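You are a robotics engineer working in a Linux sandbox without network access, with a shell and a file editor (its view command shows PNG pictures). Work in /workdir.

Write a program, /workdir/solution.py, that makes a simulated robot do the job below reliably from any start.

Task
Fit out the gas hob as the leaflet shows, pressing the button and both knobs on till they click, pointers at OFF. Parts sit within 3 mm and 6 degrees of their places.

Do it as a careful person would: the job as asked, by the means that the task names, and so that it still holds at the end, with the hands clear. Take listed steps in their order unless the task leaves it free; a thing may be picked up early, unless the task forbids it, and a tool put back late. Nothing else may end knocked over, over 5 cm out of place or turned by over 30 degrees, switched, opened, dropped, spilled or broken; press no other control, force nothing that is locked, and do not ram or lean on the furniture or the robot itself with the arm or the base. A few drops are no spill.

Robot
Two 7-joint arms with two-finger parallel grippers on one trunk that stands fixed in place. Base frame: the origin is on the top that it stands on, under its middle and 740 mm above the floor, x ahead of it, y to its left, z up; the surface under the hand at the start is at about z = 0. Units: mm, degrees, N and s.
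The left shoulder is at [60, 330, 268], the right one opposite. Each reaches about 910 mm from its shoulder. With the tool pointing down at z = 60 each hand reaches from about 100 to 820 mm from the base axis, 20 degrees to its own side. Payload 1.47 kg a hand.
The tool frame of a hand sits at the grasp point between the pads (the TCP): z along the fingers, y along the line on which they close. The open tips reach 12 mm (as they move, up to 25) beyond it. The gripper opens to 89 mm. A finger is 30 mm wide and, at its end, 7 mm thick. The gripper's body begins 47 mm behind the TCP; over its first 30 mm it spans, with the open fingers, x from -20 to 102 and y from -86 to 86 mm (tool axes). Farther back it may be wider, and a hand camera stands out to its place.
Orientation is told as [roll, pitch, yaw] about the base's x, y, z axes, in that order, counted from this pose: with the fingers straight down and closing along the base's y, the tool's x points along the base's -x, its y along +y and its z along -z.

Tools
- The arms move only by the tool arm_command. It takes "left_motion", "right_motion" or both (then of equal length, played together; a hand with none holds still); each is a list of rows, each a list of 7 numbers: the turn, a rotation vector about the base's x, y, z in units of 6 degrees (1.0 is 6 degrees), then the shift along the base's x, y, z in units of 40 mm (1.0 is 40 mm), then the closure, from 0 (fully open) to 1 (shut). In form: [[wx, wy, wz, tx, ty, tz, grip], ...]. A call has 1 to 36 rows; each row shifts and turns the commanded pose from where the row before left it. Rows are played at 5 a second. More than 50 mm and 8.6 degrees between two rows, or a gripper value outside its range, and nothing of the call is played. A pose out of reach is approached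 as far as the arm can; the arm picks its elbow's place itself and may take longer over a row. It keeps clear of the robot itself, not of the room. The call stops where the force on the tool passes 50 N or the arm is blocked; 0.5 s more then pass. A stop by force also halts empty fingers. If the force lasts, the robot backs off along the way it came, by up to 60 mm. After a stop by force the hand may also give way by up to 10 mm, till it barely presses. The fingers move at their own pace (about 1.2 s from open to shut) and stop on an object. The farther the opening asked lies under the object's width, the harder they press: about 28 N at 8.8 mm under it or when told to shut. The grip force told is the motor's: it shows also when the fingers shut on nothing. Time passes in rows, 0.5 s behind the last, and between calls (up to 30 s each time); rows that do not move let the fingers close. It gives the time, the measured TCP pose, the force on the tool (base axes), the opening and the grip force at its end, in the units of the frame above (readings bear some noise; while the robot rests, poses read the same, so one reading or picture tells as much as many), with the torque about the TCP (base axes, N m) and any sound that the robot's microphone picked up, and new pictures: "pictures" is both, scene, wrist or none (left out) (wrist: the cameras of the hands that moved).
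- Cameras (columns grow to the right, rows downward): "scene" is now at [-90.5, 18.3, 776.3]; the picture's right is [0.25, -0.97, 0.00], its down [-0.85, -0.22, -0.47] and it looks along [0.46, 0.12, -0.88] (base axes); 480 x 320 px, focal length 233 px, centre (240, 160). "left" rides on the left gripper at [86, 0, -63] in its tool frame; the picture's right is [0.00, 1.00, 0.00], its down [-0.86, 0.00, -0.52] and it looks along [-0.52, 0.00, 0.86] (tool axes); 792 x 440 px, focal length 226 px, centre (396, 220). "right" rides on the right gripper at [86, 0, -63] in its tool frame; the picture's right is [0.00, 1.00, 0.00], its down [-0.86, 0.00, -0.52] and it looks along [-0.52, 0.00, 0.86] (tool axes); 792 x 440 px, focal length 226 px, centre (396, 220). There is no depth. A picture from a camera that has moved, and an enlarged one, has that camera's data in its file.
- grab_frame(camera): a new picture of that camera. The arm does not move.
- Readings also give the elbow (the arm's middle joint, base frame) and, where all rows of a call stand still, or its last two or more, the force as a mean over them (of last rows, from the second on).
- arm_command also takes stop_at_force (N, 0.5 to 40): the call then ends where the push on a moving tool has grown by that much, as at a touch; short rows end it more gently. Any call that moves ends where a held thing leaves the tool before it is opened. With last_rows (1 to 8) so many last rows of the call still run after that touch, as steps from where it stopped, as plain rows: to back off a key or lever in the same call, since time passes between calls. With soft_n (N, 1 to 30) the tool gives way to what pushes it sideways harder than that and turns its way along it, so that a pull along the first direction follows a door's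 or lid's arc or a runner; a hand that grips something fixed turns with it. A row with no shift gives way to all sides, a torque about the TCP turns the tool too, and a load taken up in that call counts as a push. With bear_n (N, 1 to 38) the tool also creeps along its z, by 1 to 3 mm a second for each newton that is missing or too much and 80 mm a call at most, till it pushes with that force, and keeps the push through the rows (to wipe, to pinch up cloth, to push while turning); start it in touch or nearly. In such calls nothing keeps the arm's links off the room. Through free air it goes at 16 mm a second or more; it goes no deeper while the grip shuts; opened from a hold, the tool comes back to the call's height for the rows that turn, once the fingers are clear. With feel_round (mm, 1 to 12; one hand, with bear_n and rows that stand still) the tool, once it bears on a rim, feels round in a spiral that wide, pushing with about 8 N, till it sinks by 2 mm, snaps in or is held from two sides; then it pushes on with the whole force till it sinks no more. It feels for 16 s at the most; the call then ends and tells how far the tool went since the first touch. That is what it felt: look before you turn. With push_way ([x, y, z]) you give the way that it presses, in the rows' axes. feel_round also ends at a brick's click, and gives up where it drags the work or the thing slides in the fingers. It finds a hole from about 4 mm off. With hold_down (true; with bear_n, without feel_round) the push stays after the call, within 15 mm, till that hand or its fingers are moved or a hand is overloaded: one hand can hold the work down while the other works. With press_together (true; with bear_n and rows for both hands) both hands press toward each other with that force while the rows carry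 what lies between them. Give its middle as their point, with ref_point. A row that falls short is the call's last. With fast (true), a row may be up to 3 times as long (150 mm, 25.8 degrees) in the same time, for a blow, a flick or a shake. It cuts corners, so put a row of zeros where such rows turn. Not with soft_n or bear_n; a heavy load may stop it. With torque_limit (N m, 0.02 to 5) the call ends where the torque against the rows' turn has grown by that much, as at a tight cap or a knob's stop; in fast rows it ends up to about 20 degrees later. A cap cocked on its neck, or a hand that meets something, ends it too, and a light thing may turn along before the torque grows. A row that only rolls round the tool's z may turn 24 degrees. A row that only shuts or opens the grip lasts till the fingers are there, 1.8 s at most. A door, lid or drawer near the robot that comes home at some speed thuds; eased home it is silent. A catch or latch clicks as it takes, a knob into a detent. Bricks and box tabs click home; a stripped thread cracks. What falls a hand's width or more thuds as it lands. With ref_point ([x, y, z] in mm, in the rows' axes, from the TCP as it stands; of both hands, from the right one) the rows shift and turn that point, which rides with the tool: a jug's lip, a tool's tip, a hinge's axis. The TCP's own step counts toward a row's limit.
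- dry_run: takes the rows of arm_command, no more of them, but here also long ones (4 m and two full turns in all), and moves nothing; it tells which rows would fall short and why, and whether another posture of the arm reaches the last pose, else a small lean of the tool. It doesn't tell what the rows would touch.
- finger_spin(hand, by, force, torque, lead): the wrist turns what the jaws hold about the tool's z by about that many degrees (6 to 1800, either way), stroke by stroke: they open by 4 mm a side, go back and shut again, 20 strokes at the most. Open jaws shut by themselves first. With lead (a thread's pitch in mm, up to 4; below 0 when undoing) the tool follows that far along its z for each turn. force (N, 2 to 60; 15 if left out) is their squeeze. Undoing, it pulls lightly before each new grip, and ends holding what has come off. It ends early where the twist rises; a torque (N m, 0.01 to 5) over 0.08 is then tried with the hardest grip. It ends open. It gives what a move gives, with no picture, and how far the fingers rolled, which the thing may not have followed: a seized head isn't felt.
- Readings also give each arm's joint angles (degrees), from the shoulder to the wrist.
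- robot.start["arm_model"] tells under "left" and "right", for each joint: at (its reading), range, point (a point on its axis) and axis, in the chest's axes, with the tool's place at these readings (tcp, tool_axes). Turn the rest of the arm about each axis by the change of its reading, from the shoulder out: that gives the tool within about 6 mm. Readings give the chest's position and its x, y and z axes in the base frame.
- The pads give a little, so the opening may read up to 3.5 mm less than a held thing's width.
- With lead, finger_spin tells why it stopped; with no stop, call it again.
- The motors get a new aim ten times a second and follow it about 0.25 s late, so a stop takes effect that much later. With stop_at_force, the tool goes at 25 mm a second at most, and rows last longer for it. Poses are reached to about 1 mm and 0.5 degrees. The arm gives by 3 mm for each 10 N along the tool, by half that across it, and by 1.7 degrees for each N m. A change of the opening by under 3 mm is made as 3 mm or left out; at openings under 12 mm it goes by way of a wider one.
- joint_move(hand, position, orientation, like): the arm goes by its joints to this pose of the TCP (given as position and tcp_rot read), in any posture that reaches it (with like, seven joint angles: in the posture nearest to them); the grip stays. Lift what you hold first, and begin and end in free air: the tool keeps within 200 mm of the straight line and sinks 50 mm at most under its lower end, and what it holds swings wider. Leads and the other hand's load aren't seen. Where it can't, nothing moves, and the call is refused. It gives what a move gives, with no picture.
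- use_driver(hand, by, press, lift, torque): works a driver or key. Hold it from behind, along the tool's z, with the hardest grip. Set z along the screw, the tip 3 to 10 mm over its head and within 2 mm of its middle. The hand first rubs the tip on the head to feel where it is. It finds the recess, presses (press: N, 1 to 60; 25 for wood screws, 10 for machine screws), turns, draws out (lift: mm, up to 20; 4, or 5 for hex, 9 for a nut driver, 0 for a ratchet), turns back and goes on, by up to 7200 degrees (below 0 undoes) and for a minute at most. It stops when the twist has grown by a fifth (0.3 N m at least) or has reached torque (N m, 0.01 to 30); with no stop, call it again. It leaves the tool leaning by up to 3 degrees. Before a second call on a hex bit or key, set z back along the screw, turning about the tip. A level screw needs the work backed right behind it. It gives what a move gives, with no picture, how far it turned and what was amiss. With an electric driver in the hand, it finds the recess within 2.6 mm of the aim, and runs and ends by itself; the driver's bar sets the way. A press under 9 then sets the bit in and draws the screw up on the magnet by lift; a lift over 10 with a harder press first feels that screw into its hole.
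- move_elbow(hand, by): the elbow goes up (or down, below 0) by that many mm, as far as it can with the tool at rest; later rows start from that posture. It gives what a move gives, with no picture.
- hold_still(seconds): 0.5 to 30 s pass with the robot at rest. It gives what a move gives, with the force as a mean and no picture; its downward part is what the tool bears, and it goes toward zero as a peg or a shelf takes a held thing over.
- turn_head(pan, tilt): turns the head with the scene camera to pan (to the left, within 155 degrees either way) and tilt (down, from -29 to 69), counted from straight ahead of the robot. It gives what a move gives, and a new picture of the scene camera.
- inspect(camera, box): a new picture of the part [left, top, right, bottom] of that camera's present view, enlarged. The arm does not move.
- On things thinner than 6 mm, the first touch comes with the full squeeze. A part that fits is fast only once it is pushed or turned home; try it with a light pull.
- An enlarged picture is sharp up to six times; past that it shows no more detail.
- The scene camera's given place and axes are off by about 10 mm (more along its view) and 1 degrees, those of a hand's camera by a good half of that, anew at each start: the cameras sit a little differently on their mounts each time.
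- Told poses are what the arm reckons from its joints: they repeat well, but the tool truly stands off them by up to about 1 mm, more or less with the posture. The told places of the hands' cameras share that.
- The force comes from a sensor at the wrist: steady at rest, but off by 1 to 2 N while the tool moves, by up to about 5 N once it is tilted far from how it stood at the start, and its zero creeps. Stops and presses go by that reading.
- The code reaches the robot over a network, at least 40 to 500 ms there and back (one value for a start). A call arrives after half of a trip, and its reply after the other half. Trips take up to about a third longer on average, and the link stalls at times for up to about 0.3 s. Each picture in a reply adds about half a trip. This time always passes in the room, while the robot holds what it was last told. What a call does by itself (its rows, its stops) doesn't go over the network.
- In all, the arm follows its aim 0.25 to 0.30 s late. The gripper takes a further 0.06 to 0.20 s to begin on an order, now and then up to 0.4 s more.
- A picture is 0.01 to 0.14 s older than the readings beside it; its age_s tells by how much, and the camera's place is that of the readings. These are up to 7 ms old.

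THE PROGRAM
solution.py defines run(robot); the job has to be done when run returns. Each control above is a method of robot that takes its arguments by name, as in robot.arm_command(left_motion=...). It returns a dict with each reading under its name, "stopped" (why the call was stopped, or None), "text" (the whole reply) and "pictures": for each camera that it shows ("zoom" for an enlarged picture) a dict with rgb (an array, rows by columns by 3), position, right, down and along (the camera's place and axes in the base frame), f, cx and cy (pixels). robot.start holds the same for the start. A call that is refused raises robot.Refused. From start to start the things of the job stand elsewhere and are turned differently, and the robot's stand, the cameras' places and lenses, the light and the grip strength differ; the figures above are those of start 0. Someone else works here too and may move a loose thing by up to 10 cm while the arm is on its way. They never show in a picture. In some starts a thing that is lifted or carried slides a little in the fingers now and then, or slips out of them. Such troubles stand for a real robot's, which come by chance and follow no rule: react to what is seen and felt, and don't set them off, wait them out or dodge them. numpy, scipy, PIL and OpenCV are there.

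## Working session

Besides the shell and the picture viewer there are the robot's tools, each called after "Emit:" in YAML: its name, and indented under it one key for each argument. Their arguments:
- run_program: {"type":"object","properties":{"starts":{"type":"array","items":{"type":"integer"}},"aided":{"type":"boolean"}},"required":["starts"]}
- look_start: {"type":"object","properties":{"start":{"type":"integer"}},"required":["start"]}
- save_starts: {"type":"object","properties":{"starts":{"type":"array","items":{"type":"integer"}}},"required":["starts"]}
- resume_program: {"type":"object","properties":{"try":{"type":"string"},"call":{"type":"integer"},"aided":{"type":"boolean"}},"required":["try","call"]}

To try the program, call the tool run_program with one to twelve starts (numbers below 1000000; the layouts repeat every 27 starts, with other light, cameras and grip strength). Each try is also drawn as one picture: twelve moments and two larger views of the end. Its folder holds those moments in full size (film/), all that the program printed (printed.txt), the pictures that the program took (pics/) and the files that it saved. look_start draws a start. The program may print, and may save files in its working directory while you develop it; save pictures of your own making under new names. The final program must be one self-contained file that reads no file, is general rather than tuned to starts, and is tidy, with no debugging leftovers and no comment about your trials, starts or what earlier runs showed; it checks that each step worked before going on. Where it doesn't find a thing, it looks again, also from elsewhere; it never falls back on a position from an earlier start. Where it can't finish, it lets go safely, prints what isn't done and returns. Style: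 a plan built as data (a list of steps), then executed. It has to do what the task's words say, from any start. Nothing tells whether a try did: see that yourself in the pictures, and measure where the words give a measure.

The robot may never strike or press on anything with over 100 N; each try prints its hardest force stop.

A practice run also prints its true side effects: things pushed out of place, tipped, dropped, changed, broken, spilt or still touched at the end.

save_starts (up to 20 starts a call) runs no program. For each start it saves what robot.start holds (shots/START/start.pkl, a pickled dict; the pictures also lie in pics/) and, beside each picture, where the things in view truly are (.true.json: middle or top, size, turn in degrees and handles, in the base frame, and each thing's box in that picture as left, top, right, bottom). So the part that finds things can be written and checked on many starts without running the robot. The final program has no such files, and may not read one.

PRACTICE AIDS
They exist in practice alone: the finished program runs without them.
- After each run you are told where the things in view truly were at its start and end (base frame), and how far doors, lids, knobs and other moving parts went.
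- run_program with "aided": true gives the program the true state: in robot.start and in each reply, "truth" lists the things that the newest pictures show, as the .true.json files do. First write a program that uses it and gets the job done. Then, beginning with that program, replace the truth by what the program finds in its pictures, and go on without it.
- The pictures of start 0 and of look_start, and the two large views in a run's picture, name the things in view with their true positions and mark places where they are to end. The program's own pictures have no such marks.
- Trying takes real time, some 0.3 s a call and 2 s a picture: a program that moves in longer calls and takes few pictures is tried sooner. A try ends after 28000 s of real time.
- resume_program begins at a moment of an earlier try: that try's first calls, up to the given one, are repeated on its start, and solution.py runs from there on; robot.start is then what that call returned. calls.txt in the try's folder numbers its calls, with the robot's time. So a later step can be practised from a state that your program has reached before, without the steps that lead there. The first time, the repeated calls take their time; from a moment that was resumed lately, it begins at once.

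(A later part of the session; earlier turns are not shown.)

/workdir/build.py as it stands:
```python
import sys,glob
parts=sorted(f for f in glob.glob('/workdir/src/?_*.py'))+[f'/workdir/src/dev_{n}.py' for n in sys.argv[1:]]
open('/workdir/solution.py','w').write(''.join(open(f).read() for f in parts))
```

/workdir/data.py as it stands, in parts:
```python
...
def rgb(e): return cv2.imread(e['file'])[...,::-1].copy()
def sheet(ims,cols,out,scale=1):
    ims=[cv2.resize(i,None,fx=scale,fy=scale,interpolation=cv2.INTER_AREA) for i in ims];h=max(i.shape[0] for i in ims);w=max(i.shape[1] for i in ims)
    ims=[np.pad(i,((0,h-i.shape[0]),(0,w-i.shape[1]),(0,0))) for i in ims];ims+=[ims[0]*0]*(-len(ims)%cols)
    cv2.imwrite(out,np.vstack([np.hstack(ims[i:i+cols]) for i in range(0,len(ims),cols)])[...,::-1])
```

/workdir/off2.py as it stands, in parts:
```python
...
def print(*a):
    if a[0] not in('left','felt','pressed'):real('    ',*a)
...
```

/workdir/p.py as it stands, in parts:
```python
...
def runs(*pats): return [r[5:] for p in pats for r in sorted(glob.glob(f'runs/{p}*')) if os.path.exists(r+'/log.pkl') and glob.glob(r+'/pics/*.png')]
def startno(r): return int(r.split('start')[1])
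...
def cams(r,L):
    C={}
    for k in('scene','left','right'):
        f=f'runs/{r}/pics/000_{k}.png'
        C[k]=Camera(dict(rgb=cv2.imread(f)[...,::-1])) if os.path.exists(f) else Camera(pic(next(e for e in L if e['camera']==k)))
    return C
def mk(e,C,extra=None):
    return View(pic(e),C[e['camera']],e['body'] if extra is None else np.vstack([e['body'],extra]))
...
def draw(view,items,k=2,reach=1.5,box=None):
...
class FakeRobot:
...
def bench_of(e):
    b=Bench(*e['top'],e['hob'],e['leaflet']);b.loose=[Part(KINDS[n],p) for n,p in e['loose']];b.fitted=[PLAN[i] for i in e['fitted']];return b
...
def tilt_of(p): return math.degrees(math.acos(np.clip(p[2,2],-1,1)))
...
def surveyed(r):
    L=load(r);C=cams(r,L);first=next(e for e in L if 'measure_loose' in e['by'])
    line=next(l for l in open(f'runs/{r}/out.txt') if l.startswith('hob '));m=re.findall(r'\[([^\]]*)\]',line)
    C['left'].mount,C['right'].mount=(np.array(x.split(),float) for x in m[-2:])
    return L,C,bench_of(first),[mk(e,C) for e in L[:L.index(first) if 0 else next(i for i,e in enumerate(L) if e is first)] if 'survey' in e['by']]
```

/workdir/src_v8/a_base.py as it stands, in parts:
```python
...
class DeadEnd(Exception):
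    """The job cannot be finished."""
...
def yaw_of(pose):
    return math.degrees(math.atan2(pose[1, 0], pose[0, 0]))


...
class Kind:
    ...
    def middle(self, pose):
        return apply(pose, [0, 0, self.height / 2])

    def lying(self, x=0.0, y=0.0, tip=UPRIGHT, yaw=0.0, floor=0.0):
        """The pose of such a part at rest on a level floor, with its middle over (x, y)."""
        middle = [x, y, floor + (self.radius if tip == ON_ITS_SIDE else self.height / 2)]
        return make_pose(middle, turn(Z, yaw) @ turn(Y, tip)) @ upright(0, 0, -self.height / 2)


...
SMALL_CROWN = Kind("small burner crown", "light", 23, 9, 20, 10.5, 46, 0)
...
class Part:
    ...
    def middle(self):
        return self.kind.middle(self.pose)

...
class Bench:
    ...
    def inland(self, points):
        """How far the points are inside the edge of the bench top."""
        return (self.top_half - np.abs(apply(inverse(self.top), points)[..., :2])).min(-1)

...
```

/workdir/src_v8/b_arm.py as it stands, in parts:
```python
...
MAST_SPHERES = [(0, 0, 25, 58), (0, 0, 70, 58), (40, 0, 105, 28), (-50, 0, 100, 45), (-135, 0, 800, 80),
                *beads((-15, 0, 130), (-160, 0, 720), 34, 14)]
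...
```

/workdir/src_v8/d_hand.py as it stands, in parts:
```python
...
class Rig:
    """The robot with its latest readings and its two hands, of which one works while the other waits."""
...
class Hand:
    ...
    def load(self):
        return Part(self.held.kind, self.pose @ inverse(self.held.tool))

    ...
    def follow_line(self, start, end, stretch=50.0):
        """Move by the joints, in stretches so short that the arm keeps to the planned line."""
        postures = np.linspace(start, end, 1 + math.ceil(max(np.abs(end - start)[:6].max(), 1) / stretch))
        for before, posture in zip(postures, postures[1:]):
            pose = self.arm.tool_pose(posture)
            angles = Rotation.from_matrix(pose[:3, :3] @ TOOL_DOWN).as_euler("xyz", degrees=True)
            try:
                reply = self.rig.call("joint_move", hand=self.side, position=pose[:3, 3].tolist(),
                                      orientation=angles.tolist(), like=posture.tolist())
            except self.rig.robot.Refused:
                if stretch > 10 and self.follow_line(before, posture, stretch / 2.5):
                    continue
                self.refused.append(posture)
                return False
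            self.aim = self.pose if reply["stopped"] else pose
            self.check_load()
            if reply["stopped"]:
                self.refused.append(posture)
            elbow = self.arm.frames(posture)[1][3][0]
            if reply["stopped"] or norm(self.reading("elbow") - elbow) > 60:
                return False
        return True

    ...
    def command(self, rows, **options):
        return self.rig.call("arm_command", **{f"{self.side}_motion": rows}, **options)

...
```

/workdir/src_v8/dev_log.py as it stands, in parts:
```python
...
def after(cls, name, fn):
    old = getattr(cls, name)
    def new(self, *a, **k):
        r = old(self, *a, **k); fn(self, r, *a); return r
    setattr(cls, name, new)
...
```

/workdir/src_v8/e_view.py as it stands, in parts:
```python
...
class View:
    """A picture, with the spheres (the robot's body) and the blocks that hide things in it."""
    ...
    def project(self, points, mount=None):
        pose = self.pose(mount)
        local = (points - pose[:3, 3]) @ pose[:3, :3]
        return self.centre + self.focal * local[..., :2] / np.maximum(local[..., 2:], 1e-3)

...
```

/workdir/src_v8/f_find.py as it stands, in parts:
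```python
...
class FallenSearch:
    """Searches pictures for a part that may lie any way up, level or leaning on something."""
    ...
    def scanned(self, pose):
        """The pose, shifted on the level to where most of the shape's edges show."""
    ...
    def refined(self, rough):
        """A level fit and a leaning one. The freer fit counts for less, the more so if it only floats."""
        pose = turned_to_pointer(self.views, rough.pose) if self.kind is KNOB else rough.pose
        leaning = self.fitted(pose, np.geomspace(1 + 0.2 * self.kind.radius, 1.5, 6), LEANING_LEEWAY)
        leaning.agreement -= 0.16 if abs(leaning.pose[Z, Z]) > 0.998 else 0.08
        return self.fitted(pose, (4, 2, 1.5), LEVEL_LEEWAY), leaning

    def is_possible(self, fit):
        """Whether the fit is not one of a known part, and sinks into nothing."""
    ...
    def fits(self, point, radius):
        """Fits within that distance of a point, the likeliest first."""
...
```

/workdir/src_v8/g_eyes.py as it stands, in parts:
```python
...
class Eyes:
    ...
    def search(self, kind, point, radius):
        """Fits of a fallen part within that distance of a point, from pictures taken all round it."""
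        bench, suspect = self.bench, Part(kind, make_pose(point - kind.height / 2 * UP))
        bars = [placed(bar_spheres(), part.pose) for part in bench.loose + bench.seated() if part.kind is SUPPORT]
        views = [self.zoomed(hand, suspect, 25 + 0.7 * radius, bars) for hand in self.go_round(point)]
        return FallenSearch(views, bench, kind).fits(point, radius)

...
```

View /workdir/runs/055_start106/film.png

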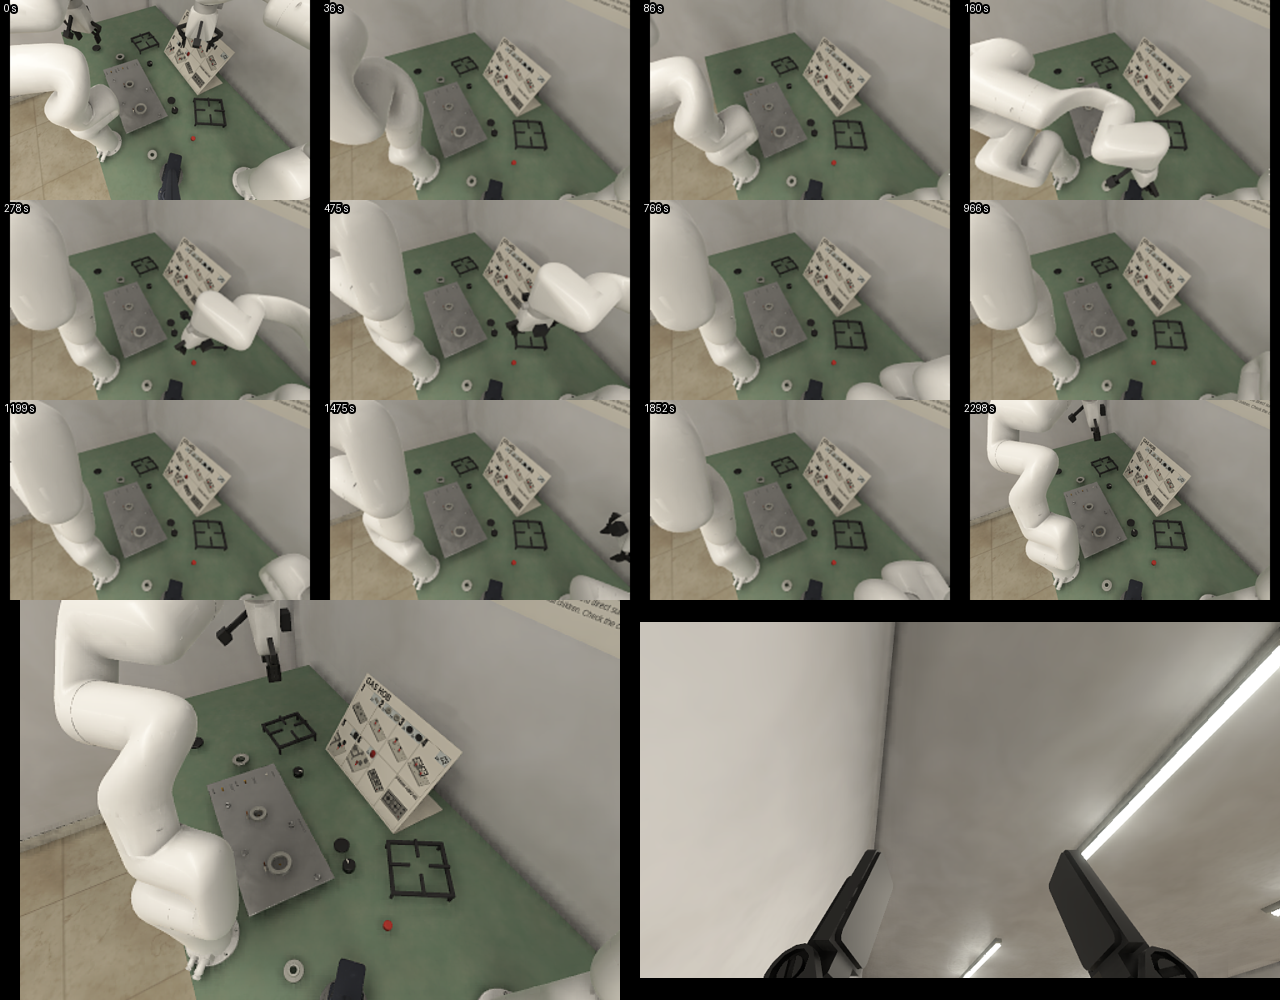

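```bash
cd /workdir; sed -n 45,110p runs/055_start106/calls.txt | sed 's/ s / /; s/arm_command/a/; s/joint_move/j/' | tr '\n' ';'; echo; ls runs/055_start106/pics | grep png | sed -n 15,50p | tr '\n' ' '; echo; ls runs/055_start100/pics | grep png | tail -5; cat mont.py
```

```text
45 82.6 j;46 84.5 j;47 86.2 j;48 88.1 j;49 88.3 grab_frame;50 91.0 j;51 91.1 grab_frame;52 94.2 j;53 94.3 grab_frame;54 97.0 j;55 97.1 grab_frame;56 105.5 a;57 108.5 j;58 111.2 j;59 114.8 j;60 114.9 grab_frame;61 116.0 a;62 117.3 a;63 117.4 grab_frame;64 118.5 a;65 120.3 a;66 122.3 a;67 122.5 inspect;68 124.8 a;69 125.0 inspect;70 126.6 j;71 128.9 a;72 130.4 j;73 130.5 inspect;74 133.8 j;75 133.9 inspect;76 137.2 j;77 137.3 inspect;78 150.6 j;79 150.7 inspect;80 154.2 j;81 154.3 inspect;82 157.7 j;83 159.7 j;84 159.8 inspect;85 170.8 j;86 170.9 inspect;87 173.1 j;88 175.7 j;89 177.1 j;90 177.2 inspect;91 179.2 j;92 181.0 j;93 181.1 inspect;94 184.3 j;95 184.5 inspect;96 187.7 j;97 187.8 inspect;98 191.0 j;99 191.2 inspect;100 212.5 j;101 214.9 j;102 217.4 j;103 219.1 j;104 221.5 j;105 224.4 j;106 226.2 j;107 228.0 j;108 229.7 j;109 232.0 j;110 232.2 inspect;
047_right.png 049_right.png 062_left.png 064_left.png 067_left.png 069_left.png 076_left.png 080_left.png 084_zoom.png 087_zoom.png 091_zoom.png 094_zoom.png 096_zoom.png 099_zoom.png 101_zoom.png 105_zoom.png 108_zoom.png 112_zoom.png 116_zoom.png 118_zoom.png 120_zoom.png 123_zoom.png 136_zoom.png 138_zoom.png 141_zoom.png 144_zoom.png 146_zoom.png 148_zoom.png 154_zoom.png 156_zoom.png 159_zoom.png 173_zoom.png 175_zoom.png 177_zoom.png 186_zoom.png 190_zoom.png 
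384_zoom.png
388_left.png
390_left.png
392_left.png
394_left.png
import sys
from PIL import Image
def mont(files,out,cols=2,scale=1.0,rot=False):
    ims=[Image.open(f).convert('RGB') if isinstance(f,str) else Image.fromarray(f) for f in files]
    if rot: ims=[i.rotate(180) for i in ims]
    ims=[i.resize((int(i.width*scale),int(i.height*scale)),Image.LANCZOS) for i in ims]
    w=max(i.width for i in ims);h=max(i.height for i in ims)
    W=Image.new('RGB',(w*cols,h*((len(ims)+cols-1)//cols)))
    for k,i in enumerate(ims): W.paste(i,((k%cols)*w,(k//cols)*h))
    W.save(out)
if __name__=='__main__':
    mont(sys.argv[5:],sys.argv[1],int(sys.argv[2]),float(sys.argv[3]),sys.argv[4]=='r')
```

```bash
cd /workdir && P=runs/055_start106/pics; Q=runs/055_start100/pics; python3 mont.py /tmp/m1.png 3 0.42 n $P/091_zoom.png $P/094_zoom.png $P/096_zoom.png $P/099_zoom.png $P/101_zoom.png $P/105_zoom.png $Q/388_left.png $Q/390_left.png $Q/392_left.png; sed -n '/^class FallenSearch/,$p' src/f_find.py
```

```text
class FallenSearch:
    """Searches pictures for a part that may lie any way up, level or leaning on something."""
    views: list
    bench: Bench
    kind: Kind

    def __post_init__(self):
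        self.shape, self.blocks = shape_of(self.kind, fallen=True), self.bench.screens()
        self.step = 2 + 0.05 * self.kind.radius
        self.shifts = self.step * box(range(-6, 7), range(-6, 7), [0])

    def scanned(self, pose):
        """The pose, shifted on the level to where most of the shape's edges show."""
        middle, found = self.kind.middle(pose), [np.zeros((10, len(self.shifts)))]
        for edges in filter(None, (expected_edges(view, self.shape, pose, self.blocks) for view in self.views)):
            shifts = edges.view.project(middle + self.shifts) - edges.view.project(middle)
            strength = edge_strength(edges, self.shape.colour, shifts, 0.6 * self.step * edges.view.scale(middle))
            found.append(np.clip(strength[edges.sorts != SPOT] / FAINTEST_EDGE - 0.5, 0, 1))
        shares = np.vstack(found).mean(0)
        return Fit(make_pose(self.shifts[np.argmax(shares)]) @ pose, shares.max(), 1.0)

    def fitted(self, pose, reaches, leeway):
        rolling = np.r_[0, 0, 0, 8 * (tip_of(pose) == ON_ITS_SIDE), 0, 0]
        pivot = upright(*self.kind.middle(pose), math.degrees(math.atan2(pose[Y, Z], pose[X, Z])))
        return fit_shape(self.views, self.shape, pose, leeway + rolling, reaches, self.blocks, pivot)

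    def refined(self, rough):
        """A level fit and a leaning one. The freer fit counts for less, the more so if it only floats."""
        pose = turned_to_pointer(self.views, rough.pose) if self.kind is KNOB else rough.pose
        leaning = self.fitted(pose, np.geomspace(1 + 0.2 * self.kind.radius, 1.5, 6), LEANING_LEEWAY)
        leaning.agreement -= 0.16 if abs(leaning.pose[Z, Z]) > 0.998 else 0.08
        return self.fitted(pose, (4, 2, 1.5), LEVEL_LEEWAY), leaning

    def is_possible(self, fit):
        """Whether the fit is not one of a known part, and sinks into nothing."""
        corners, (_, body, leaflet) = apply(fit.pose, np.vstack(self.shape.solids)), self.blocks
        known = [part for part in self.bench.loose + self.bench.seated()
                 if (part.kind is SUPPORT) == (self.kind is SUPPORT)]
        solids = [leaflet] + [part.block for part in self.bench.seated() if part.kind is not SUPPORT]
        return (corners[:, 2].min() > -3 and body.distance(corners).min() > -1
                and all(norm(self.kind.middle(fit.pose) - part.middle) > 12 for part in known)
                and all(solid.distance(corners).min() > -6 for solid in solids))

    def thinned(self, fits, count, sort_of):
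        """The possible fits, the likeliest first, with no more than so many of a sort at any one place."""
        kept = []
        for fit in filter(self.is_possible, sorted(fits, key=lambda fit: -fit.merit)[:600]):
            alike = [norm(self.kind.middle(fit.pose) - self.kind.middle(other.pose)) < 20
                     for other in kept if sort_of(other.pose) == sort_of(fit.pose)]
            if fit.agreement > 0.2 and sum(alike) < count:
                kept.append(fit)
        return kept

    def guesses(self, tile):
        """The poses to scan from, unless there is only bare bench to be seen round that point."""
        points = tile + 1.3 * self.shifts + 9 * UP
        covered = [view.shows(points) & (view.at(view.bench, points) < 0.5) for view in self.views]
        floors = self.bench.floors(tile, 6 * self.step) if np.sum(covered) > 3 else []
        poses = [self.kind.lying(*tile[:2], *way) for way in ways_to_lie(self.kind)]
        lowest = [apply(pose, np.vstack(self.shape.solids))[:, 2].min() for pose in poses]
        return [raised(pose, floor - low) for floor in floors for pose, low in zip(poses, lowest)]

    def fits(self, point, radius):
        """Fits within that distance of a point, the likeliest first."""
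        tiles = 13 * self.step * box(range(-6, 7), range(-6, 7), [0])
        tiles = tiles[norm(tiles) <= radius] + [*point[:2], 0]
        roughs = [self.scanned(pose) for tile in tiles[self.bench.holds(tiles)] for pose in self.guesses(tile)]
        fits = [fit for rough in self.thinned(roughs, 4, tip_of)[:60] for fit in self.refined(rough)]
        return self.thinned(fits, 1, lambda pose: None)
```

View /tmp/m1.png

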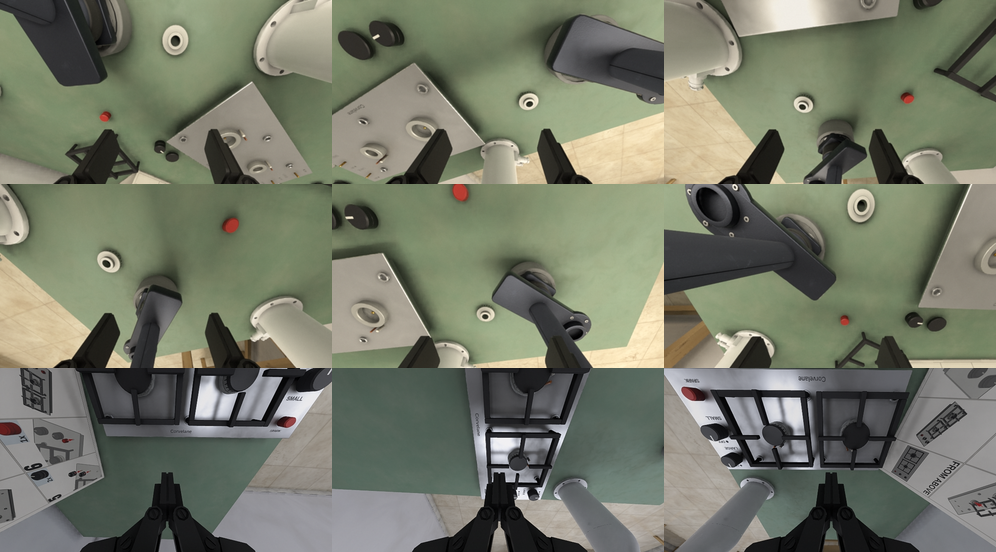

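```bash
cd /workdir && cat > src/dev_stop.py <<'EOF'


# ======== harness: stop after the second search
COUNT = [0]
def counted(s, r, *a):
    COUNT[0] += 1
    if COUNT[0] == 2: raise DeadEnd('HARNESS STOP')
after(Eyes, 'search', counted)
EOF
python3 build.py log stop; cat data.py; ls ev*.py; head -40 ev7.py
```

```text
import pickle,glob,cv2,numpy as np
def load(run):
    L=pickle.load(open(f'runs/{run}/log.pkl','rb'));F=[f for f in sorted(glob.glob(f'runs/{run}/pics/*.png'),key=lambda f:int(f.split('/')[-1].split('_')[0])) if '/000_' not in f]
    L=[e for e in L if e['n']>0]
    assert len(F)==len(L),(len(F),len(L))
    for e,f in zip(L,F):e['file']=f;e['run']=run
    return L
def rgb(e): return cv2.imread(e['file'])[...,::-1].copy()
def sheet(ims,cols,out,scale=1):
    ims=[cv2.resize(i,None,fx=scale,fy=scale,interpolation=cv2.INTER_AREA) for i in ims];h=max(i.shape[0] for i in ims);w=max(i.shape[1] for i in ims)
    ims=[np.pad(i,((0,h-i.shape[0]),(0,w-i.shape[1]),(0,0))) for i in ims];ims+=[ims[0]*0]*(-len(ims)%cols)
    cv2.imwrite(out,np.vstack([np.hstack(ims[i:i+cols]) for i in range(0,len(ims),cols)])[...,::-1])
ev1.py
ev2.py
ev3.py
ev4.py
ev5.py
ev6.py
ev7.py
from p import *
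from multiprocessing import Pool
def job(r):
    L=pickle.load(open(f'runs/{r}/log.pkl','rb'));i=next(i for i,e in enumerate(L) if 'measure_loose' in e['by'])
    b,rig,ch=world(r,i);out=[];rig.readings=dict(rig.readings);rnd=np.random.default_rng(startno(r))
    for h in rig.hands:rig.readings[h.side+'_joint angles']=PARKED;h.is_parked=True
    for k in range(3):
        n=rnd.choice([7,8]);step=PLAN[n];kind=step.kind;b.fitted=PLAN[:n]
        yaw=rnd.uniform(0,360);s=rnd.choice([-1,1]);long=rnd.random()<.7
        a=math.radians(yaw-90*long);ext=abs(math.cos(a))*kind.height/2+abs(math.sin(a))*kind.radius+.5
        xy=(rnd.uniform(-200,200),s*(BODY_HALF[1]+ext)) if long else (s*(BODY_HALF[0]+ext),rnd.uniform(-90,90))
        if startno(r)==18 and k==0: n=7;step=PLAN[7];kind=KNOB;b.fitted=PLAN[:7];xy=(-29.5,120.2);yaw=50
        if (startno(r),k) not in ((2,2),(4,0),(8,1),(8,2),(10,1),(12,1),(12,2),(16,0),(20,0),(22,2),(26,0),(18,0)):continue
        p=Part(kind,b.hob@kind.lying(*xy,ON_ITS_SIDE,yaw),True);b.loose=[p]
        t=time.time();m=ch.choose(step);off=0
        while m and m.part.kind is SUPPORT and off<3:
            b.forget(m.part);b.loose.append(Part(SUPPORT,m.onward));off+=1;m=ch.choose(next(s for s in PLAN if s not in b.fitted))
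        out.append(f'{r} {kind.name} {np.round(xy)} {yaw:.0f} at {p.middle[:2].round()} -> '+('NONE' if m is None else f'{m.hand.side} play {m.grip.play} sq {ch.squeeze}')+f' off {off} {time.time()-t:.0f}s')
    return out
if __name__=='__main__':
    R={startno(r)%27:r for r in [x[5:] for p in('021','022','027','033') for x in sorted(glob.glob(f'runs/{p}*'))]}
    with Pool(2) as P_:
        for o in P_.imap(job,[R[k] for k in sorted(R) if k%2==0]):
            for l in o:print(re.sub(' +',' ',l),flush=True)
```

Emit:
run_program:
  starts: [106]
  aided: true

```text
start 106: the program ran to its end; ended at 379 s after 252 calls; force stops 0; side effects: none; picture: runs/056_start106/film.png
truly, at the start (base frame, mm): gas hob middle [366.0, 315.0, 33.0], turned 40.0 degrees; large burner crown middle [625.0, 508.0, 10.0], turned -1.0 degrees; large burner cap middle [672.0, 715.0, 8.0], turned 128.0 degrees; pan support middle [808.0, 388.0, 24.0], turned -135.0 degrees; small burner crown middle [61.0, 104.0, 10.0], turned -152.0 degrees; small burner cap middle [380.0, 86.0, 8.0], turned -125.0 degrees; pan support middle [354.0, -127.0, 24.0], turned 12.0 degrees; hob knob middle [623.0, 292.0, 12.0], turned 167.0 degrees; hob knob middle [321.0, 53.0, 12.0], turned -56.0 degrees; spark button middle [191.0, -70.0, 9.0], turned -39.0 degrees; gas hob leaflet middle [680.0, 19.0, 133.0], turned -137.0 degrees
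truly, at the end (base frame, mm): gas hob middle [366.0, 315.0, 33.0], turned 40.0 degrees; large burner cap middle [265.0, 227.0, 68.0], turned 65.0 degrees; pan support middle [264.0, 229.0, 66.0], turned -50.0 degrees; small burner cap middle [400.0, 342.0, 68.0], turned -144.0 degrees; pan support middle [399.0, 342.0, 66.0], turned 130.0 degrees; hob knob middle [623.0, 292.0, 12.0], turned 167.0 degrees; hob knob middle [328.0, 42.0, 12.0], turned -46.0 degrees; spark button middle [191.0, -70.0, 9.0], turned -39.0 degrees; gas hob leaflet middle [680.0, 19.0, 133.0], turned -137.0 degrees
```

```bash
cd /workdir && python3 build.py && grep -v "on seat True\|home True\|touch; " runs/056_start106/out.txt | cut -c1-150 | head -30; cat p.py; sed -n '/^class View/,$p' src/e_view.py
```

```text
hob [366.9 315.9] 40.1 leaflet [680.3  18.6] parts 8 [ 7.4 -3.  -0.7 -0.7  0.1  0.2] [-6.2 -1.6  9.3 -0.1 -0.7  0.3]
== small crown on its cup call 58 t 109.1 pic 17
   move left 0 [ 60. 105.  10.]  
   SLID pic 21 [ 0.9 -0.4 -2.3] tilt 0.5 0.85 0.77
   SLID pic 23 [ 1.3  0.6 -0.1] tilt 1.6 0.65 0.79
== large crown on its cup call 85 t 149.7 pic 25
   move left 0 [628. 510.  10.]  
   SLID pic 28 [-0.3 -0.1 -0. ] tilt 0.4 0.62 0.84
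   SLID pic 31 [ 2.2 -0.1 -2.4] tilt 0.2 0.71 0.80
   on seat False large burner crown 1.5 mm 0.0 deg 0.67 1.00 pic 32
== small cap on its crown call 110 t 179.8 pic 33
   move left 0 [379.  86.   8.]  
   SLID pic 36 [ 1.3  0.4 -0.3] tilt 0.8 0.91 0.85
== large cap on its crown call 133 t 207.7 pic 41
   move left 12 [673. 718.   8.] (array([662., 436.]), 0) 
   move left 0 [662. 436.   8.]  
   on seat False large burner cap 1.7 mm 0.0 deg 0.96 1.00 pic 52
== pan support over the small burner call 174 t 270.8 pic 53
   move left 0 [ 354. -128.   24.]  
== pan support over the large burner call 199 t 301.1 pic 61
   move left 12 [810. 388.  24.]  
   CARRY edge 72.0 z 224.0 lean 15 len 548.0 of 506.0 legs 1
   SLID pic 65 [-3.4 -0.1  1.7] tilt 4.8 0.91 0.80
== rear knob, pointer at OFF call 226 t 333.3 pic 70
   move left 0 [321.  55.  12.]  
   237 350.1 arm_command left [322.4, 53.0, 94.5] [-0.1, 0.3, 123.0] w 0.0 stopped in row 6 (left hand): the held thing left the tool; the commanded p
rear knob, pointer at OFF: the knob slipped out of the fingers
   scout [323.  54.] pic 75 3 -> [329.  41.  12.] t0 0.84 -> [346. 142.  17.] t94 0.45 ((328.0, 42.0, 12.0), 0) 6s
   close [329.  41.] pic 78 3 -> [329.  41.  12.] t0 0.79 ((328.0, 42.0, 12.0), 0) 0s
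HARNESS STOP
import glob,sys,time,os
os.environ['OMP_NUM_THREADS']='1'
exec(''.join(open(f).read() for f in sorted(glob.glob('/workdir/src/?_*.py'))))
from data import *
import lay
np.set_printoptions(precision=2,suppress=True,linewidth=170)
KINDS={k.name:k for k in ROUND_KINDS+(SUPPORT,)};KINDS['hob knob']=KNOB
def tpose(t): return upright(*t['centre'][:2],t['centre'][2]-t['size'][2]/2,t['yaw'])
def pic(e): return dict(e['picture'],rgb=rgb(e))
def runs(*pats): return [r[5:] for p in pats for r in sorted(glob.glob(f'runs/{p}*')) if os.path.exists(r+'/log.pkl') and glob.glob(r+'/pics/*.png')]
def startno(r): return int(r.split('start')[1])
import pickle,json
def cams(r,L):
    C={}
    for k in('scene','left','right'):
        f=f'runs/{r}/pics/000_{k}.png'
        C[k]=Camera(dict(rgb=cv2.imread(f)[...,::-1])) if os.path.exists(f) else Camera(pic(next(e for e in L if e['camera']==k)))
    return C
def mk(e,C,extra=None):
    return View(pic(e),C[e['camera']],e['body'] if extra is None else np.vstack([e['body'],extra]))
def truths(r,name): return [tpose(t) for t in lay.truth(startno(r)) if t['name']==name]
def dp(a,b,period=360): return np.r_[a[:2,3]-b[:2,3],wrap(yaw_of(a)-yaw_of(b),period)]
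def draw(view,items,k=2,reach=1.5,box=None):
    im=cv2.resize(np.clip(255*((view.colours-8).clip(0)/255)**.7,0,255).astype('u1'),None,fx=k,fy=k,interpolation=cv2.INTER_CUBIC)
    for shape,pose in items:
        P=shape.edges(pose,view.eye)[0];W=apply(pose,P);S=view.shows(W)
        m=match_edges(view,shape,pose,reach)
        for u,s in zip(view.project(W),S):
            if np.abs(u).max()<3000:cv2.circle(im,tuple(((u+.5)*k-.5).round().astype(int)),1,(255,0,0) if s else (0,0,255),-1)
        for u in (m.pixels if m else []):cv2.circle(im,tuple(((u+.5)*k-.5).round().astype(int)),1,(255,255,0),-1)
    return im
CAL=pickle.load(open('v/cal.pkl','rb')) if os.path.exists('v/cal.pkl') else {}
def setup(r):
    L=load(r);C=cams(r,L);c=CAL[r]
    for k in C:C[k].mount=c['mounts'][k]
    return L,C,Bench(c['top'],c['top_half'],c['hob'],c['leaflet'])
def robust(A,y,s=.4):
    w=np.ones(len(y))
    for _ in range(8):
        x=np.linalg.solve((A.T*w)@A+1e-3*np.eye(A.shape[1]),A.T@(w*y));w=1/(1+((y-A@x)/s)**2)**2
    return x,np.median(np.abs(y-A@x)),len(y)
def slopes(m,pose,dirs):
    e=m.misses(pose);W=apply(pose,m.points)
    return e,np.stack([((m.view.project(W+.1*(d@pose[:3,:3].T))-m.view.project(W))*m.normals).sum(1)/.1 for d in dirs],1)
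def covers(b,e):
    S=[np.zeros((0,4))];items=[(PLAN[i].kind,b.seat(PLAN[i])) for i in e['fitted']]
    if e['held']:items.append((KINDS[e['held'][0]],e['tool']@inverse(e['held'][1])))
    for k,p in items:s=part_spheres(k);S.append(np.c_[apply(p,s[:,:3]),s[:,3]])
    return np.vstack(S)
class FakeRobot:
    class Refused(Exception): pass
    def __init__(s,n): s.start=pickle.load(open(f'shots/{n}/start.pkl','rb'))
def bench_of(e):
    b=Bench(*e['top'],e['hob'],e['leaflet']);b.loose=[Part(KINDS[n],p) for n,p in e['loose']];b.fitted=[PLAN[i] for i in e['fitted']];return b
def world(run,i):
    e=pickle.load(open(f'runs/{run}/log.pkl','rb'))[i];b=bench_of(e);rig=Rig(FakeRobot(0),b);return b,rig,Chooser(b,rig.hands,rig.feet)
def tilt_of(p): return math.degrees(math.acos(np.clip(p[2,2],-1,1)))
import re
def surveyed(r):
    L=load(r);C=cams(r,L);first=next(e for e in L if 'measure_loose' in e['by'])
    line=next(l for l in open(f'runs/{r}/out.txt') if l.startswith('hob '));m=re.findall(r'\[([^\]]*)\]',line)
    C['left'].mount,C['right'].mount=(np.array(x.split(),float) for x in m[-2:])
    return L,C,bench_of(first),[mk(e,C) for e in L[:L.index(first) if 0 else next(i for i,e in enumerate(L) if e is first)] if 'survey' in e['by']]
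class View:
    """A picture, with the spheres (the robot's body) and the blocks that hide things in it."""

    def __init__(self, picture, camera, spheres):
        self.camera, self.colours = camera, smoothed(picture) * camera.balance
        self.size = np.array(self.colours.shape[1::-1])
        self.focal, self.centre = picture["f"], np.array([picture["cx"], picture["cy"]]) - 0.5
        axes = np.stack([picture["right"], picture["down"], picture["along"]], 1)
        self.told = make_pose(picture["position"], axes)
        self.spheres = spheres[norm(spheres[:, :3] - picture["position"]) > spheres[:, 3] + 4]
        grey, greenness = self.colours @ GREY, np.log(self.colours) @ GREEN / BENCH_GREEN
        self.shade = grey / self.bench_level(grey, (greenness > 0.6) & (grey > 40))
        self.bench = np.clip(1.4 * greenness - 0.2, 0, 1) * np.clip(3 * self.shade - 1, 0, 1)
        self.free_depth = self.depth_map(self.spheres)

    def bench_level(self, grey, is_bench):
        """How bright the bench is round each pixel."""
        def spread(values):
            small = cv2.resize(values.astype(np.float32), tuple(self.size // 8), interpolation=cv2.INTER_AREA)
            return cv2.resize(cv2.GaussianBlur(small, (0, 0), self.focal / 60), tuple(self.size))
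        overall = np.median(grey[is_bench] if is_bench.any() else grey)
        return (spread(grey * is_bench) + 0.01 * overall) / (spread(is_bench) + 0.01)

    def depth_map(self, spheres, margin=2.0):
        """For every fourth pixel, how far the sight is free of these spheres."""
        rays, centres = unit(self.rays(level_grid((0, 0), self.size, 4, 0)[..., :2])), spheres[:, :3] - self.eye
        along = rays @ centres.T
        met = (along > 0) & (norm(centres) ** 2 - along ** 2 < (spheres[:, 3] + margin) ** 2)
        return np.where(met, along, 1e4).min(-1).astype(np.float32)

    def pose(self, mount=None):
        return self.told @ self.camera.correction(mount)

    @property
    def eye(self):
        return self.pose()[:3, 3]

    def rays(self, pixels):
        pose = self.pose()
        return (pixels - self.centre) / self.focal @ pose[:3, :2].T + pose[:3, 2]

    def project(self, points, mount=None):
        pose = self.pose(mount)
        local = (points - pose[:3, 3]) @ pose[:3, :3]
        return self.centre + self.focal * local[..., :2] / np.maximum(local[..., 2:], 1e-3)

    def scale(self, points):
        """Pixels to the millimetre at these points."""
        return self.focal / norm(points - self.eye)

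    def detail(self, points):
        """The same on a level surface, in the direction in which it is foreshortened."""
        return self.scale(points) * unit(self.eye - points)[..., 2]

    def shows(self, points, blocks=()):
        pixels = self.project(points)
        shown = ((pixels >= 2) & (pixels < self.size - 3)).all(-1)
        shown &= sample(self.free_depth, pixels / 4, cv2.INTER_NEAREST) > norm(points - self.eye)
        for block in blocks:
            shown &= ~block.hides(points, self.eye)
        return shown

    def at(self, channel, points):
        return sample(channel, self.project(points))


def sample(channel, pixels, how=cv2.INTER_LINEAR):
    grid = np.clip(pixels, -1e4, 1e4).astype(np.float32).reshape(len(pixels), -1, 2)
    values = cv2.remap(channel, grid, None, how, borderMode=cv2.BORDER_REPLICATE)
    return values.reshape(pixels.shape[:-1] + channel.shape[2:])


def level_grid(low, high, cell, z):
    """Points of a level grid; its first index runs along y and its second along x."""
    x, y = np.meshgrid(np.arange(low[0], high[0], cell), np.arange(low[1], high[1], cell))
    return np.stack([x, y, np.full(x.shape, float(z))], -1)


def find_bench_top(views):
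    """The pose and the half sizes of the green bench top, whose far long edge runs along the wall, or None."""
    grid = level_grid((-1500, -1700), (1700, 1700), 10, 0)
    green = np.zeros(grid.shape[:2], bool)
    for view in views:
        near = norm(grid - view.eye) < 2.6 * view.eye[2]
        green |= near & view.shows(grid) & (view.at(view.bench, grid) > 0.7)
    green = cv2.morphologyEx(green.astype(np.uint8), cv2.MORPH_OPEN, np.ones((3, 3)))
    _, labels, stats, _ = cv2.connectedComponentsWithStats(green)
    points = grid[(green > 0) & (stats[labels, cv2.CC_STAT_AREA] > 150)]
    if len(points) < 2000:
        return None
    (x, y), sides, yaw = cv2.minAreaRect(points[:, :2].astype(np.float32))
    yaw = wrap(yaw + (90 if sides[0] < sides[1] else 0) - 90, 180) + 90
    return upright(x, y, 0, yaw), np.array([max(sides), min(sides)]) / 2
```

```bash
cd /workdir && cat > ev8.py <<'EOF'
from p import *
L,C,b,_=surveyed('056_start106')
b.loose=[p for p in b.loose if p.kind is not SMALL_CROWN]
print([(p.kind.name,p.middle.round()) for p in b.loose], b.inland(np.array([50,100,0.])))
rig=Rig(FakeRobot(0),b); body=np.vstack([h.arm.column for h in rig.hands]+[MAST_SPHERES])
def vw(n,cam='left'):
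    f=f'runs/055_start106/pics/{n:03d}_zoom'; j=json.load(open(f+'.json'))
    if n==91: print(j)
    return View(dict(j,rgb=cv2.imread(f+'.png')[...,::-1].copy()),C[cam],body)
V=[vw(n) for n in (91,94,96)]
S=FallenSearch(V,b,SMALL_CROWN)
if __name__=='__main__':
    for f in S.fits(np.array([90,110,40.]),170)[:4]: print(SMALL_CROWN.middle(f.pose),tilt_of(f.pose),f.agreement,f.in_sight)
    r=S.scanned(SMALL_CROWN.lying(50,100,180)); print('scan',SMALL_CROWN.middle(r.pose),r.agreement)
    for f in S.refined(r): print(SMALL_CROWN.middle(f.pose),tilt_of(f.pose),f.agreement,f.in_sight,S.is_possible(f))
    f=S.refined(r)[0]; ims=[]
    for v in V:
        u=(v.project(SMALL_CROWN.middle(f.pose))*3).astype(int); ims.append(draw(v,[(S.shape,f.pose)],3)[u[1]-140:u[1]+140,u[0]-140:u[0]+140])
    sheet(ims,3,'/tmp/m2.png')
EOF
python3 ev8.py
```

```text
[('large burner crown', array([628., 510.,  10.])), ('pan support', array([810., 388.,  24.])), ('large burner cap', array([676., 718.,   8.])), ('knob', array([320.,  53.,  12.])), ('knob', array([625., 293.,  12.])), ('pan support', array([ 354., -125.,   24.])), ('small burner cap', array([379.,  86.,   8.]))] -27.81353444769786
{'position': [35.5, 102.2, 233.8], 'right': [0.0959, 0.9954, 0.0003], 'down': [0.8526, -0.0823, 0.516], 'along': [0.5136, -0.0492, -0.8566], 'f': 260.9, 'cx': 405.8, 'cy': 249.4, 'age_s': 0.03}
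[ 46.03 -11.42  22.8 ] 89.89612384879692 0.27053140096618356 0.868421052631579
[ 34.7  -30.92  22.8 ] 89.95222925852866 0.20454545454545453 0.4013605442176871
scan [ 40.55 118.9   10.  ] 0.9282802490051836
[ 40.61 119.33  10.  ] 180.0 0.6878787878787878 1.0 True
[ 40.66 119.34  10.21] 179.09008373548951 0.5339393939393938 1.0 True
```

```bash
cd /workdir && cat > ev9.py <<'EOF'
from p import *
seen=set(); bad=0
for r in runs('056','054','052','051','040','036','035','033','027'):
    n=startno(r)
    if n in seen: continue
    seen.add(n); e=pickle.load(open(f'runs/{r}/log.pkl','rb'))[-1]; b=bench_of(e)
    ins=b.inland(np.array([[0,0,0],[60,330,0],[60,-330,0.]]))
    print(n,n%27,b.top_half.round().astype(int),round(yaw_of(b.top)),ins.round().astype(int),end=' | ')
L=load('056_start106');C=cams('056_start106',L);V=[mk(e,C) for e in L if e['camera']=='scene']
print(); print(C['scene'].balance)
sheet([rgb(e) for e in L if e['camera']=='scene']+[np.repeat((v.bench*255).astype('u1')[...,None],3,2) for v in V],3,'/tmp/m2.png',.7)
EOF
python3 ev9.py; sed -n '1,/^class View/p' src/e_view.py
```

```text
106 25 [992 295] 43 [  11 -189  293] | 21 21 [803 431] 135 [276 113  85] | 3 3 [799 426] 92 [ 67 135 118] | 9 9 [793 425] 46 [241  53  48] | 18 18 [799 426] 86 [ 61  96 146] | 72 18 [799 424] 86 [ 62  98 145] | 84 3 [798 423] 92 [ 63 134 112] | 92 11 [793 422] 42 [234 112  58] | 93 12 [795 425] 85 [ 88 120 163] | 94 13 [802 424] 89 [ 68 122 134] | 95 14 [799 425] 93 [100 175 145] | 96 15 [798 422] 93 [ 63 140 105] | 97 16 [796 423] 40 [272  56 128] | 73 19 [802 426] 39 [227  82  67] | 38 11 [827 439] 43 [240 130  61] | 54 0 [805 416] 94 [ 63 145 101] | 56 2 [803 428] 96 [ 69 164  94] | 57 3 [801 426] 92 [ 66 136 115] | 59 5 [803 427] 87 [108 149 187] | 61 7 [822 430] 140 [269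 173  54] | 62 8 [796 424] 90 [ 84 142 147] | 63 9 [795 421] 46 [240  53  48] | 64 10 [791 425] 95 [ 71 158  79] | 66 12 [802 427] 85 [ 87 120 163] | 68 14 [801 425] 93 [ 99 176 141] | 70 16 [791 424] 40 [273  58 125] | 24 24 [797 421] 45 [248  56  94] | 28 1 [800 424] 92 [ 67 139 114] | 31 4 [783 420] 49 [259 143  48] | 33 6 [793 430] 39 [209  55  50] | 40 13 [798 427] 89 [ 70 122 138] | 42 15 [807 428] 93 [ 66 144 108] | 46 19 [765 418] 39 [231  77  69] | 50 23 [802 426] 87 [ 74 119 148] | 53 26 [796 422] 41 [266  93  96] | 22 22 [797 425] 97 [ 58 159  77] | 23 23 [799 427] 87 [ 73 116 150] | 25 25 [796 423] 43 [268  67 108] | 26 26 [796 422] 41 [268  91  98] | 5 5 [798 426] 87 [107 150 184] | 6 6 [798 424] 39 [211  52  52] | 1 1 [821 436] 92 [ 69 141 117] | 16 16 [781 420] 39 [273  53 136] | 17 17 [788 431] 43 [298 100 119] | 19 19 [807 436] 39 [243 100  83] | 20 20 [799 426] 84 [ 90 115 185] | 
[1.   1.01 1.  ]
# ----------------------------------------------------------------------------------------------------
# Pictures

HAND_CAMERA = make_pose([86, 0, -63], turn(Y, -31.1) @ turn(Z, 90))     # in the tool's frame
GREY, GREEN, RED = np.array([[1 / 3, 1 / 3, 1 / 3], [-0.5, 1, -0.5], [1, -0.5, -0.5]], np.float32)
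BENCH_GREEN = 0.14      # how much greener than grey the bench top is


def smoothed(picture):
    return cv2.GaussianBlur(np.asarray(picture["rgb"], np.float32), (0, 0), 0.7) + 8


class Camera:
    """What is learnt about one camera: its tint, and the shift and turn from its told place to the true one."""

    def __init__(self, picture):
        self.mount = np.zeros(6)
        colours = smoothed(picture).reshape(-1, 3)
        colours = colours[colours @ GREY > 50]
        counts, levels = np.histogram(np.log(colours) @ GREEN, 100, (-0.15, 0.35))
        counts = gaussian_filter1d(counts.astype(float), 1.5)
        pairs = counts * np.interp(levels[:-1] + BENCH_GREEN, levels[:-1], counts, right=0)
        self.balance = np.array([1, math.exp(-levels[np.argmax(pairs)]), 1], np.float32)

    def correction(self, mount=None):
        mount = self.mount if mount is None else mount
        return make_pose(mount[:3], rotation_by(mount[3:]))


class View:
```

View /tmp/m2.png

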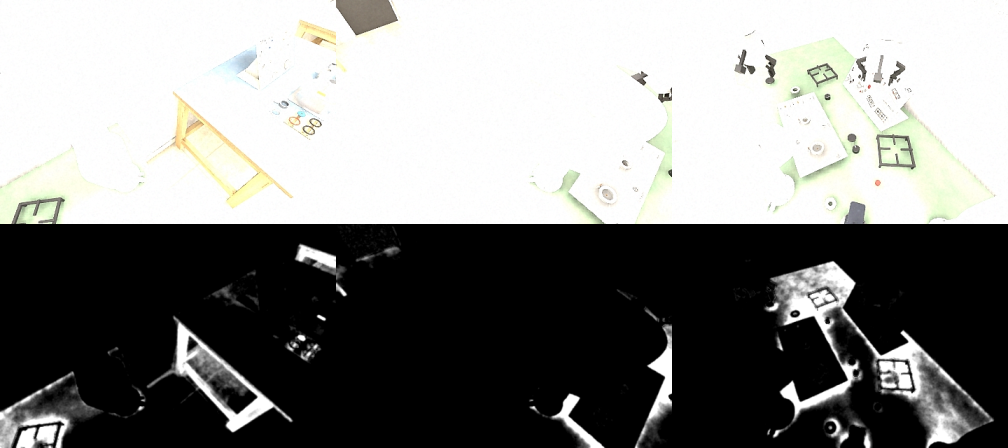

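```bash
cd /workdir && cat > expo.py <<'EOF'
import glob,cv2,numpy as np,re
R={}
for f in glob.glob('runs/*/pics/000_*.png')+glob.glob('shots/*/pics/*.png'):
    if not re.search(r'_(scene|left|right)\.png$',f): continue
    n=int(re.search(r'start(\d+)|shots/(\d+)',f).group(0).replace('start','').replace('shots/','')); cam=f.split('_')[-1][:-4]
    if (n,cam) in R: continue
    im=cv2.imread(f); R[n,cam]=(np.median(im),(im>=250).mean(),f)
for cam in ('scene','left','right'):
    v=sorted((round(m),round(float(c),2),n) for (n,k),(m,c,f) in R.items() if k==cam)
    print(cam,len(v),'dark',v[:4],'bright',v[-6:])
EOF
python3 expo.py; for f in runs/055_start106/pics/00[0-6]*.png; do python3 -c "
import cv2,numpy as np,sys; im=cv2.imread('$f'); print('$f'[-16:],np.median(im),(im>=250).mean().round(2))"; done
```

```text
scene 90 dark [(101, 0.0, 66), (109, 0.0, 3), (110, 0.0, 38), (111, 0.0, 103)] bright [(163, 0.1, 71), (164, 0.08, 15), (166, 0.08, 99), (173, 0.13, 26), (174, 0.12, 59), (255, 0.87, 106)]
left 90 dark [(72, 0.0, 7), (81, 0.0, 1), (85, 0.0, 3), (88, 0.0, 54)] bright [(138, 0.0, 70), (140, 0.0, 89), (140, 0.0, 98), (140, 0.01, 93), (141, 0.0, 19), (171, 0.04, 26)]
right 90 dark [(88, 0.0, 42), (89, 0.0, 68), (91, 0.0, 66), (91, 0.0, 90)] bright [(123, 0.0, 88), (124, 0.0, 2), (124, 0.0, 83), (126, 0.0, 56), (127, 0.0, 19), (133, 0.0, 100)]
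ics/000_left.png 103.0 0.0
cs/000_right.png 100.0 0.0
cs/000_scene.png 255.0 0.87
cs/001_scene.png 255.0 0.9
cs/002_scene.png 255.0 0.94
cs/003_scene.png 255.0 0.84
```

Emit:
save_starts:
  starts: [133,160,187,214,241,500,501,502,503,504,505,506,507,508,509,510,511,512,513,514]

```text
shots/133: start.pkl, pics/000_scene.true.json, pics/000_right.true.json, pics/000_left.true.json
shots/160: start.pkl, pics/000_scene.true.json, pics/000_right.true.json, pics/000_left.true.json
shots/187: start.pkl, pics/000_scene.true.json, pics/000_right.true.json, pics/000_left.true.json
shots/214: start.pkl, pics/000_scene.true.json, pics/000_right.true.json, pics/000_left.true.json
shots/241: start.pkl, pics/000_scene.true.json, pics/000_right.true.json, pics/000_left.true.json
shots/500: start.pkl, pics/000_scene.true.json, pics/000_right.true.json, pics/000_left.true.json
shots/501: start.pkl, pics/000_scene.true.json, pics/000_right.true.json, pics/000_left.true.json
shots/502: start.pkl, pics/000_scene.true.json, pics/000_right.true.json, pics/000_left.true.json
shots/503: start.pkl, pics/000_scene.true.json, pics/000_right.true.json, pics/000_left.true.json
shots/504: start.pkl, pics/000_scene.true.json, pics/000_right.true.json, pics/000_left.true.json
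shots/505: start.pkl, pics/000_scene.true.json, pics/000_right.true.json, pics/000_left.true.json
shots/506: start.pkl, pics/000_scene.true.json, pics/000_right.true.json, pics/000_left.true.json
shots/507: start.pkl, pics/000_scene.true.json, pics/000_right.true.json, pics/000_left.true.json
shots/508: start.pkl, pics/000_scene.true.json, pics/000_right.true.json, pics/000_left.true.json
shots/509: start.pkl, pics/000_scene.true.json, pics/000_right.true.json, pics/000_left.true.json
shots/510: start.pkl, pics/000_scene.true.json, pics/000_right.true.json, pics/000_left.true.json
shots/511: start.pkl, pics/000_scene.true.json, pics/000_right.true.json, pics/000_left.true.json
shots/512: start.pkl, pics/000_scene.true.json, pics/000_right.true.json, pics/000_left.true.json
shots/513: start.pkl, pics/000_scene.true.json, pics/000_right.true.json, pics/000_left.true.json
shots/514: start.pkl, pics/000_scene.true.json, pics/000_right.true.json, pics/000_left.true.json
```

```bash
cd /workdir; python3 expo.py; python3 mont.py /tmp/m1.png 2 0.8 n runs/055_start106/pics/000_scene.png shots/133/pics/*scene.png
```

```text
scene 110 dark [(101, 0.0, 66), (106, 0.0, 507), (109, 0.0, 3), (110, 0.0, 38)] bright [(163, 0.1, 71), (164, 0.08, 15), (166, 0.08, 99), (173, 0.13, 26), (174, 0.12, 59), (255, 0.87, 106)]
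left 110 dark [(72, 0.0, 7), (81, 0.0, 1), (83, 0.0, 510), (84, 0.0, 507)] bright [(138, 0.0, 70), (140, 0.0, 89), (140, 0.0, 98), (140, 0.01, 93), (141, 0.0, 19), (171, 0.04, 26)]
right 110 dark [(88, 0.0, 42), (89, 0.0, 68), (91, 0.0, 66), (91, 0.0, 90)] bright [(124, 0.0, 2), (124, 0.0, 83), (126, 0.0, 56), (126, 0.0, 160), (127, 0.0, 19), (133, 0.0, 100)]
```

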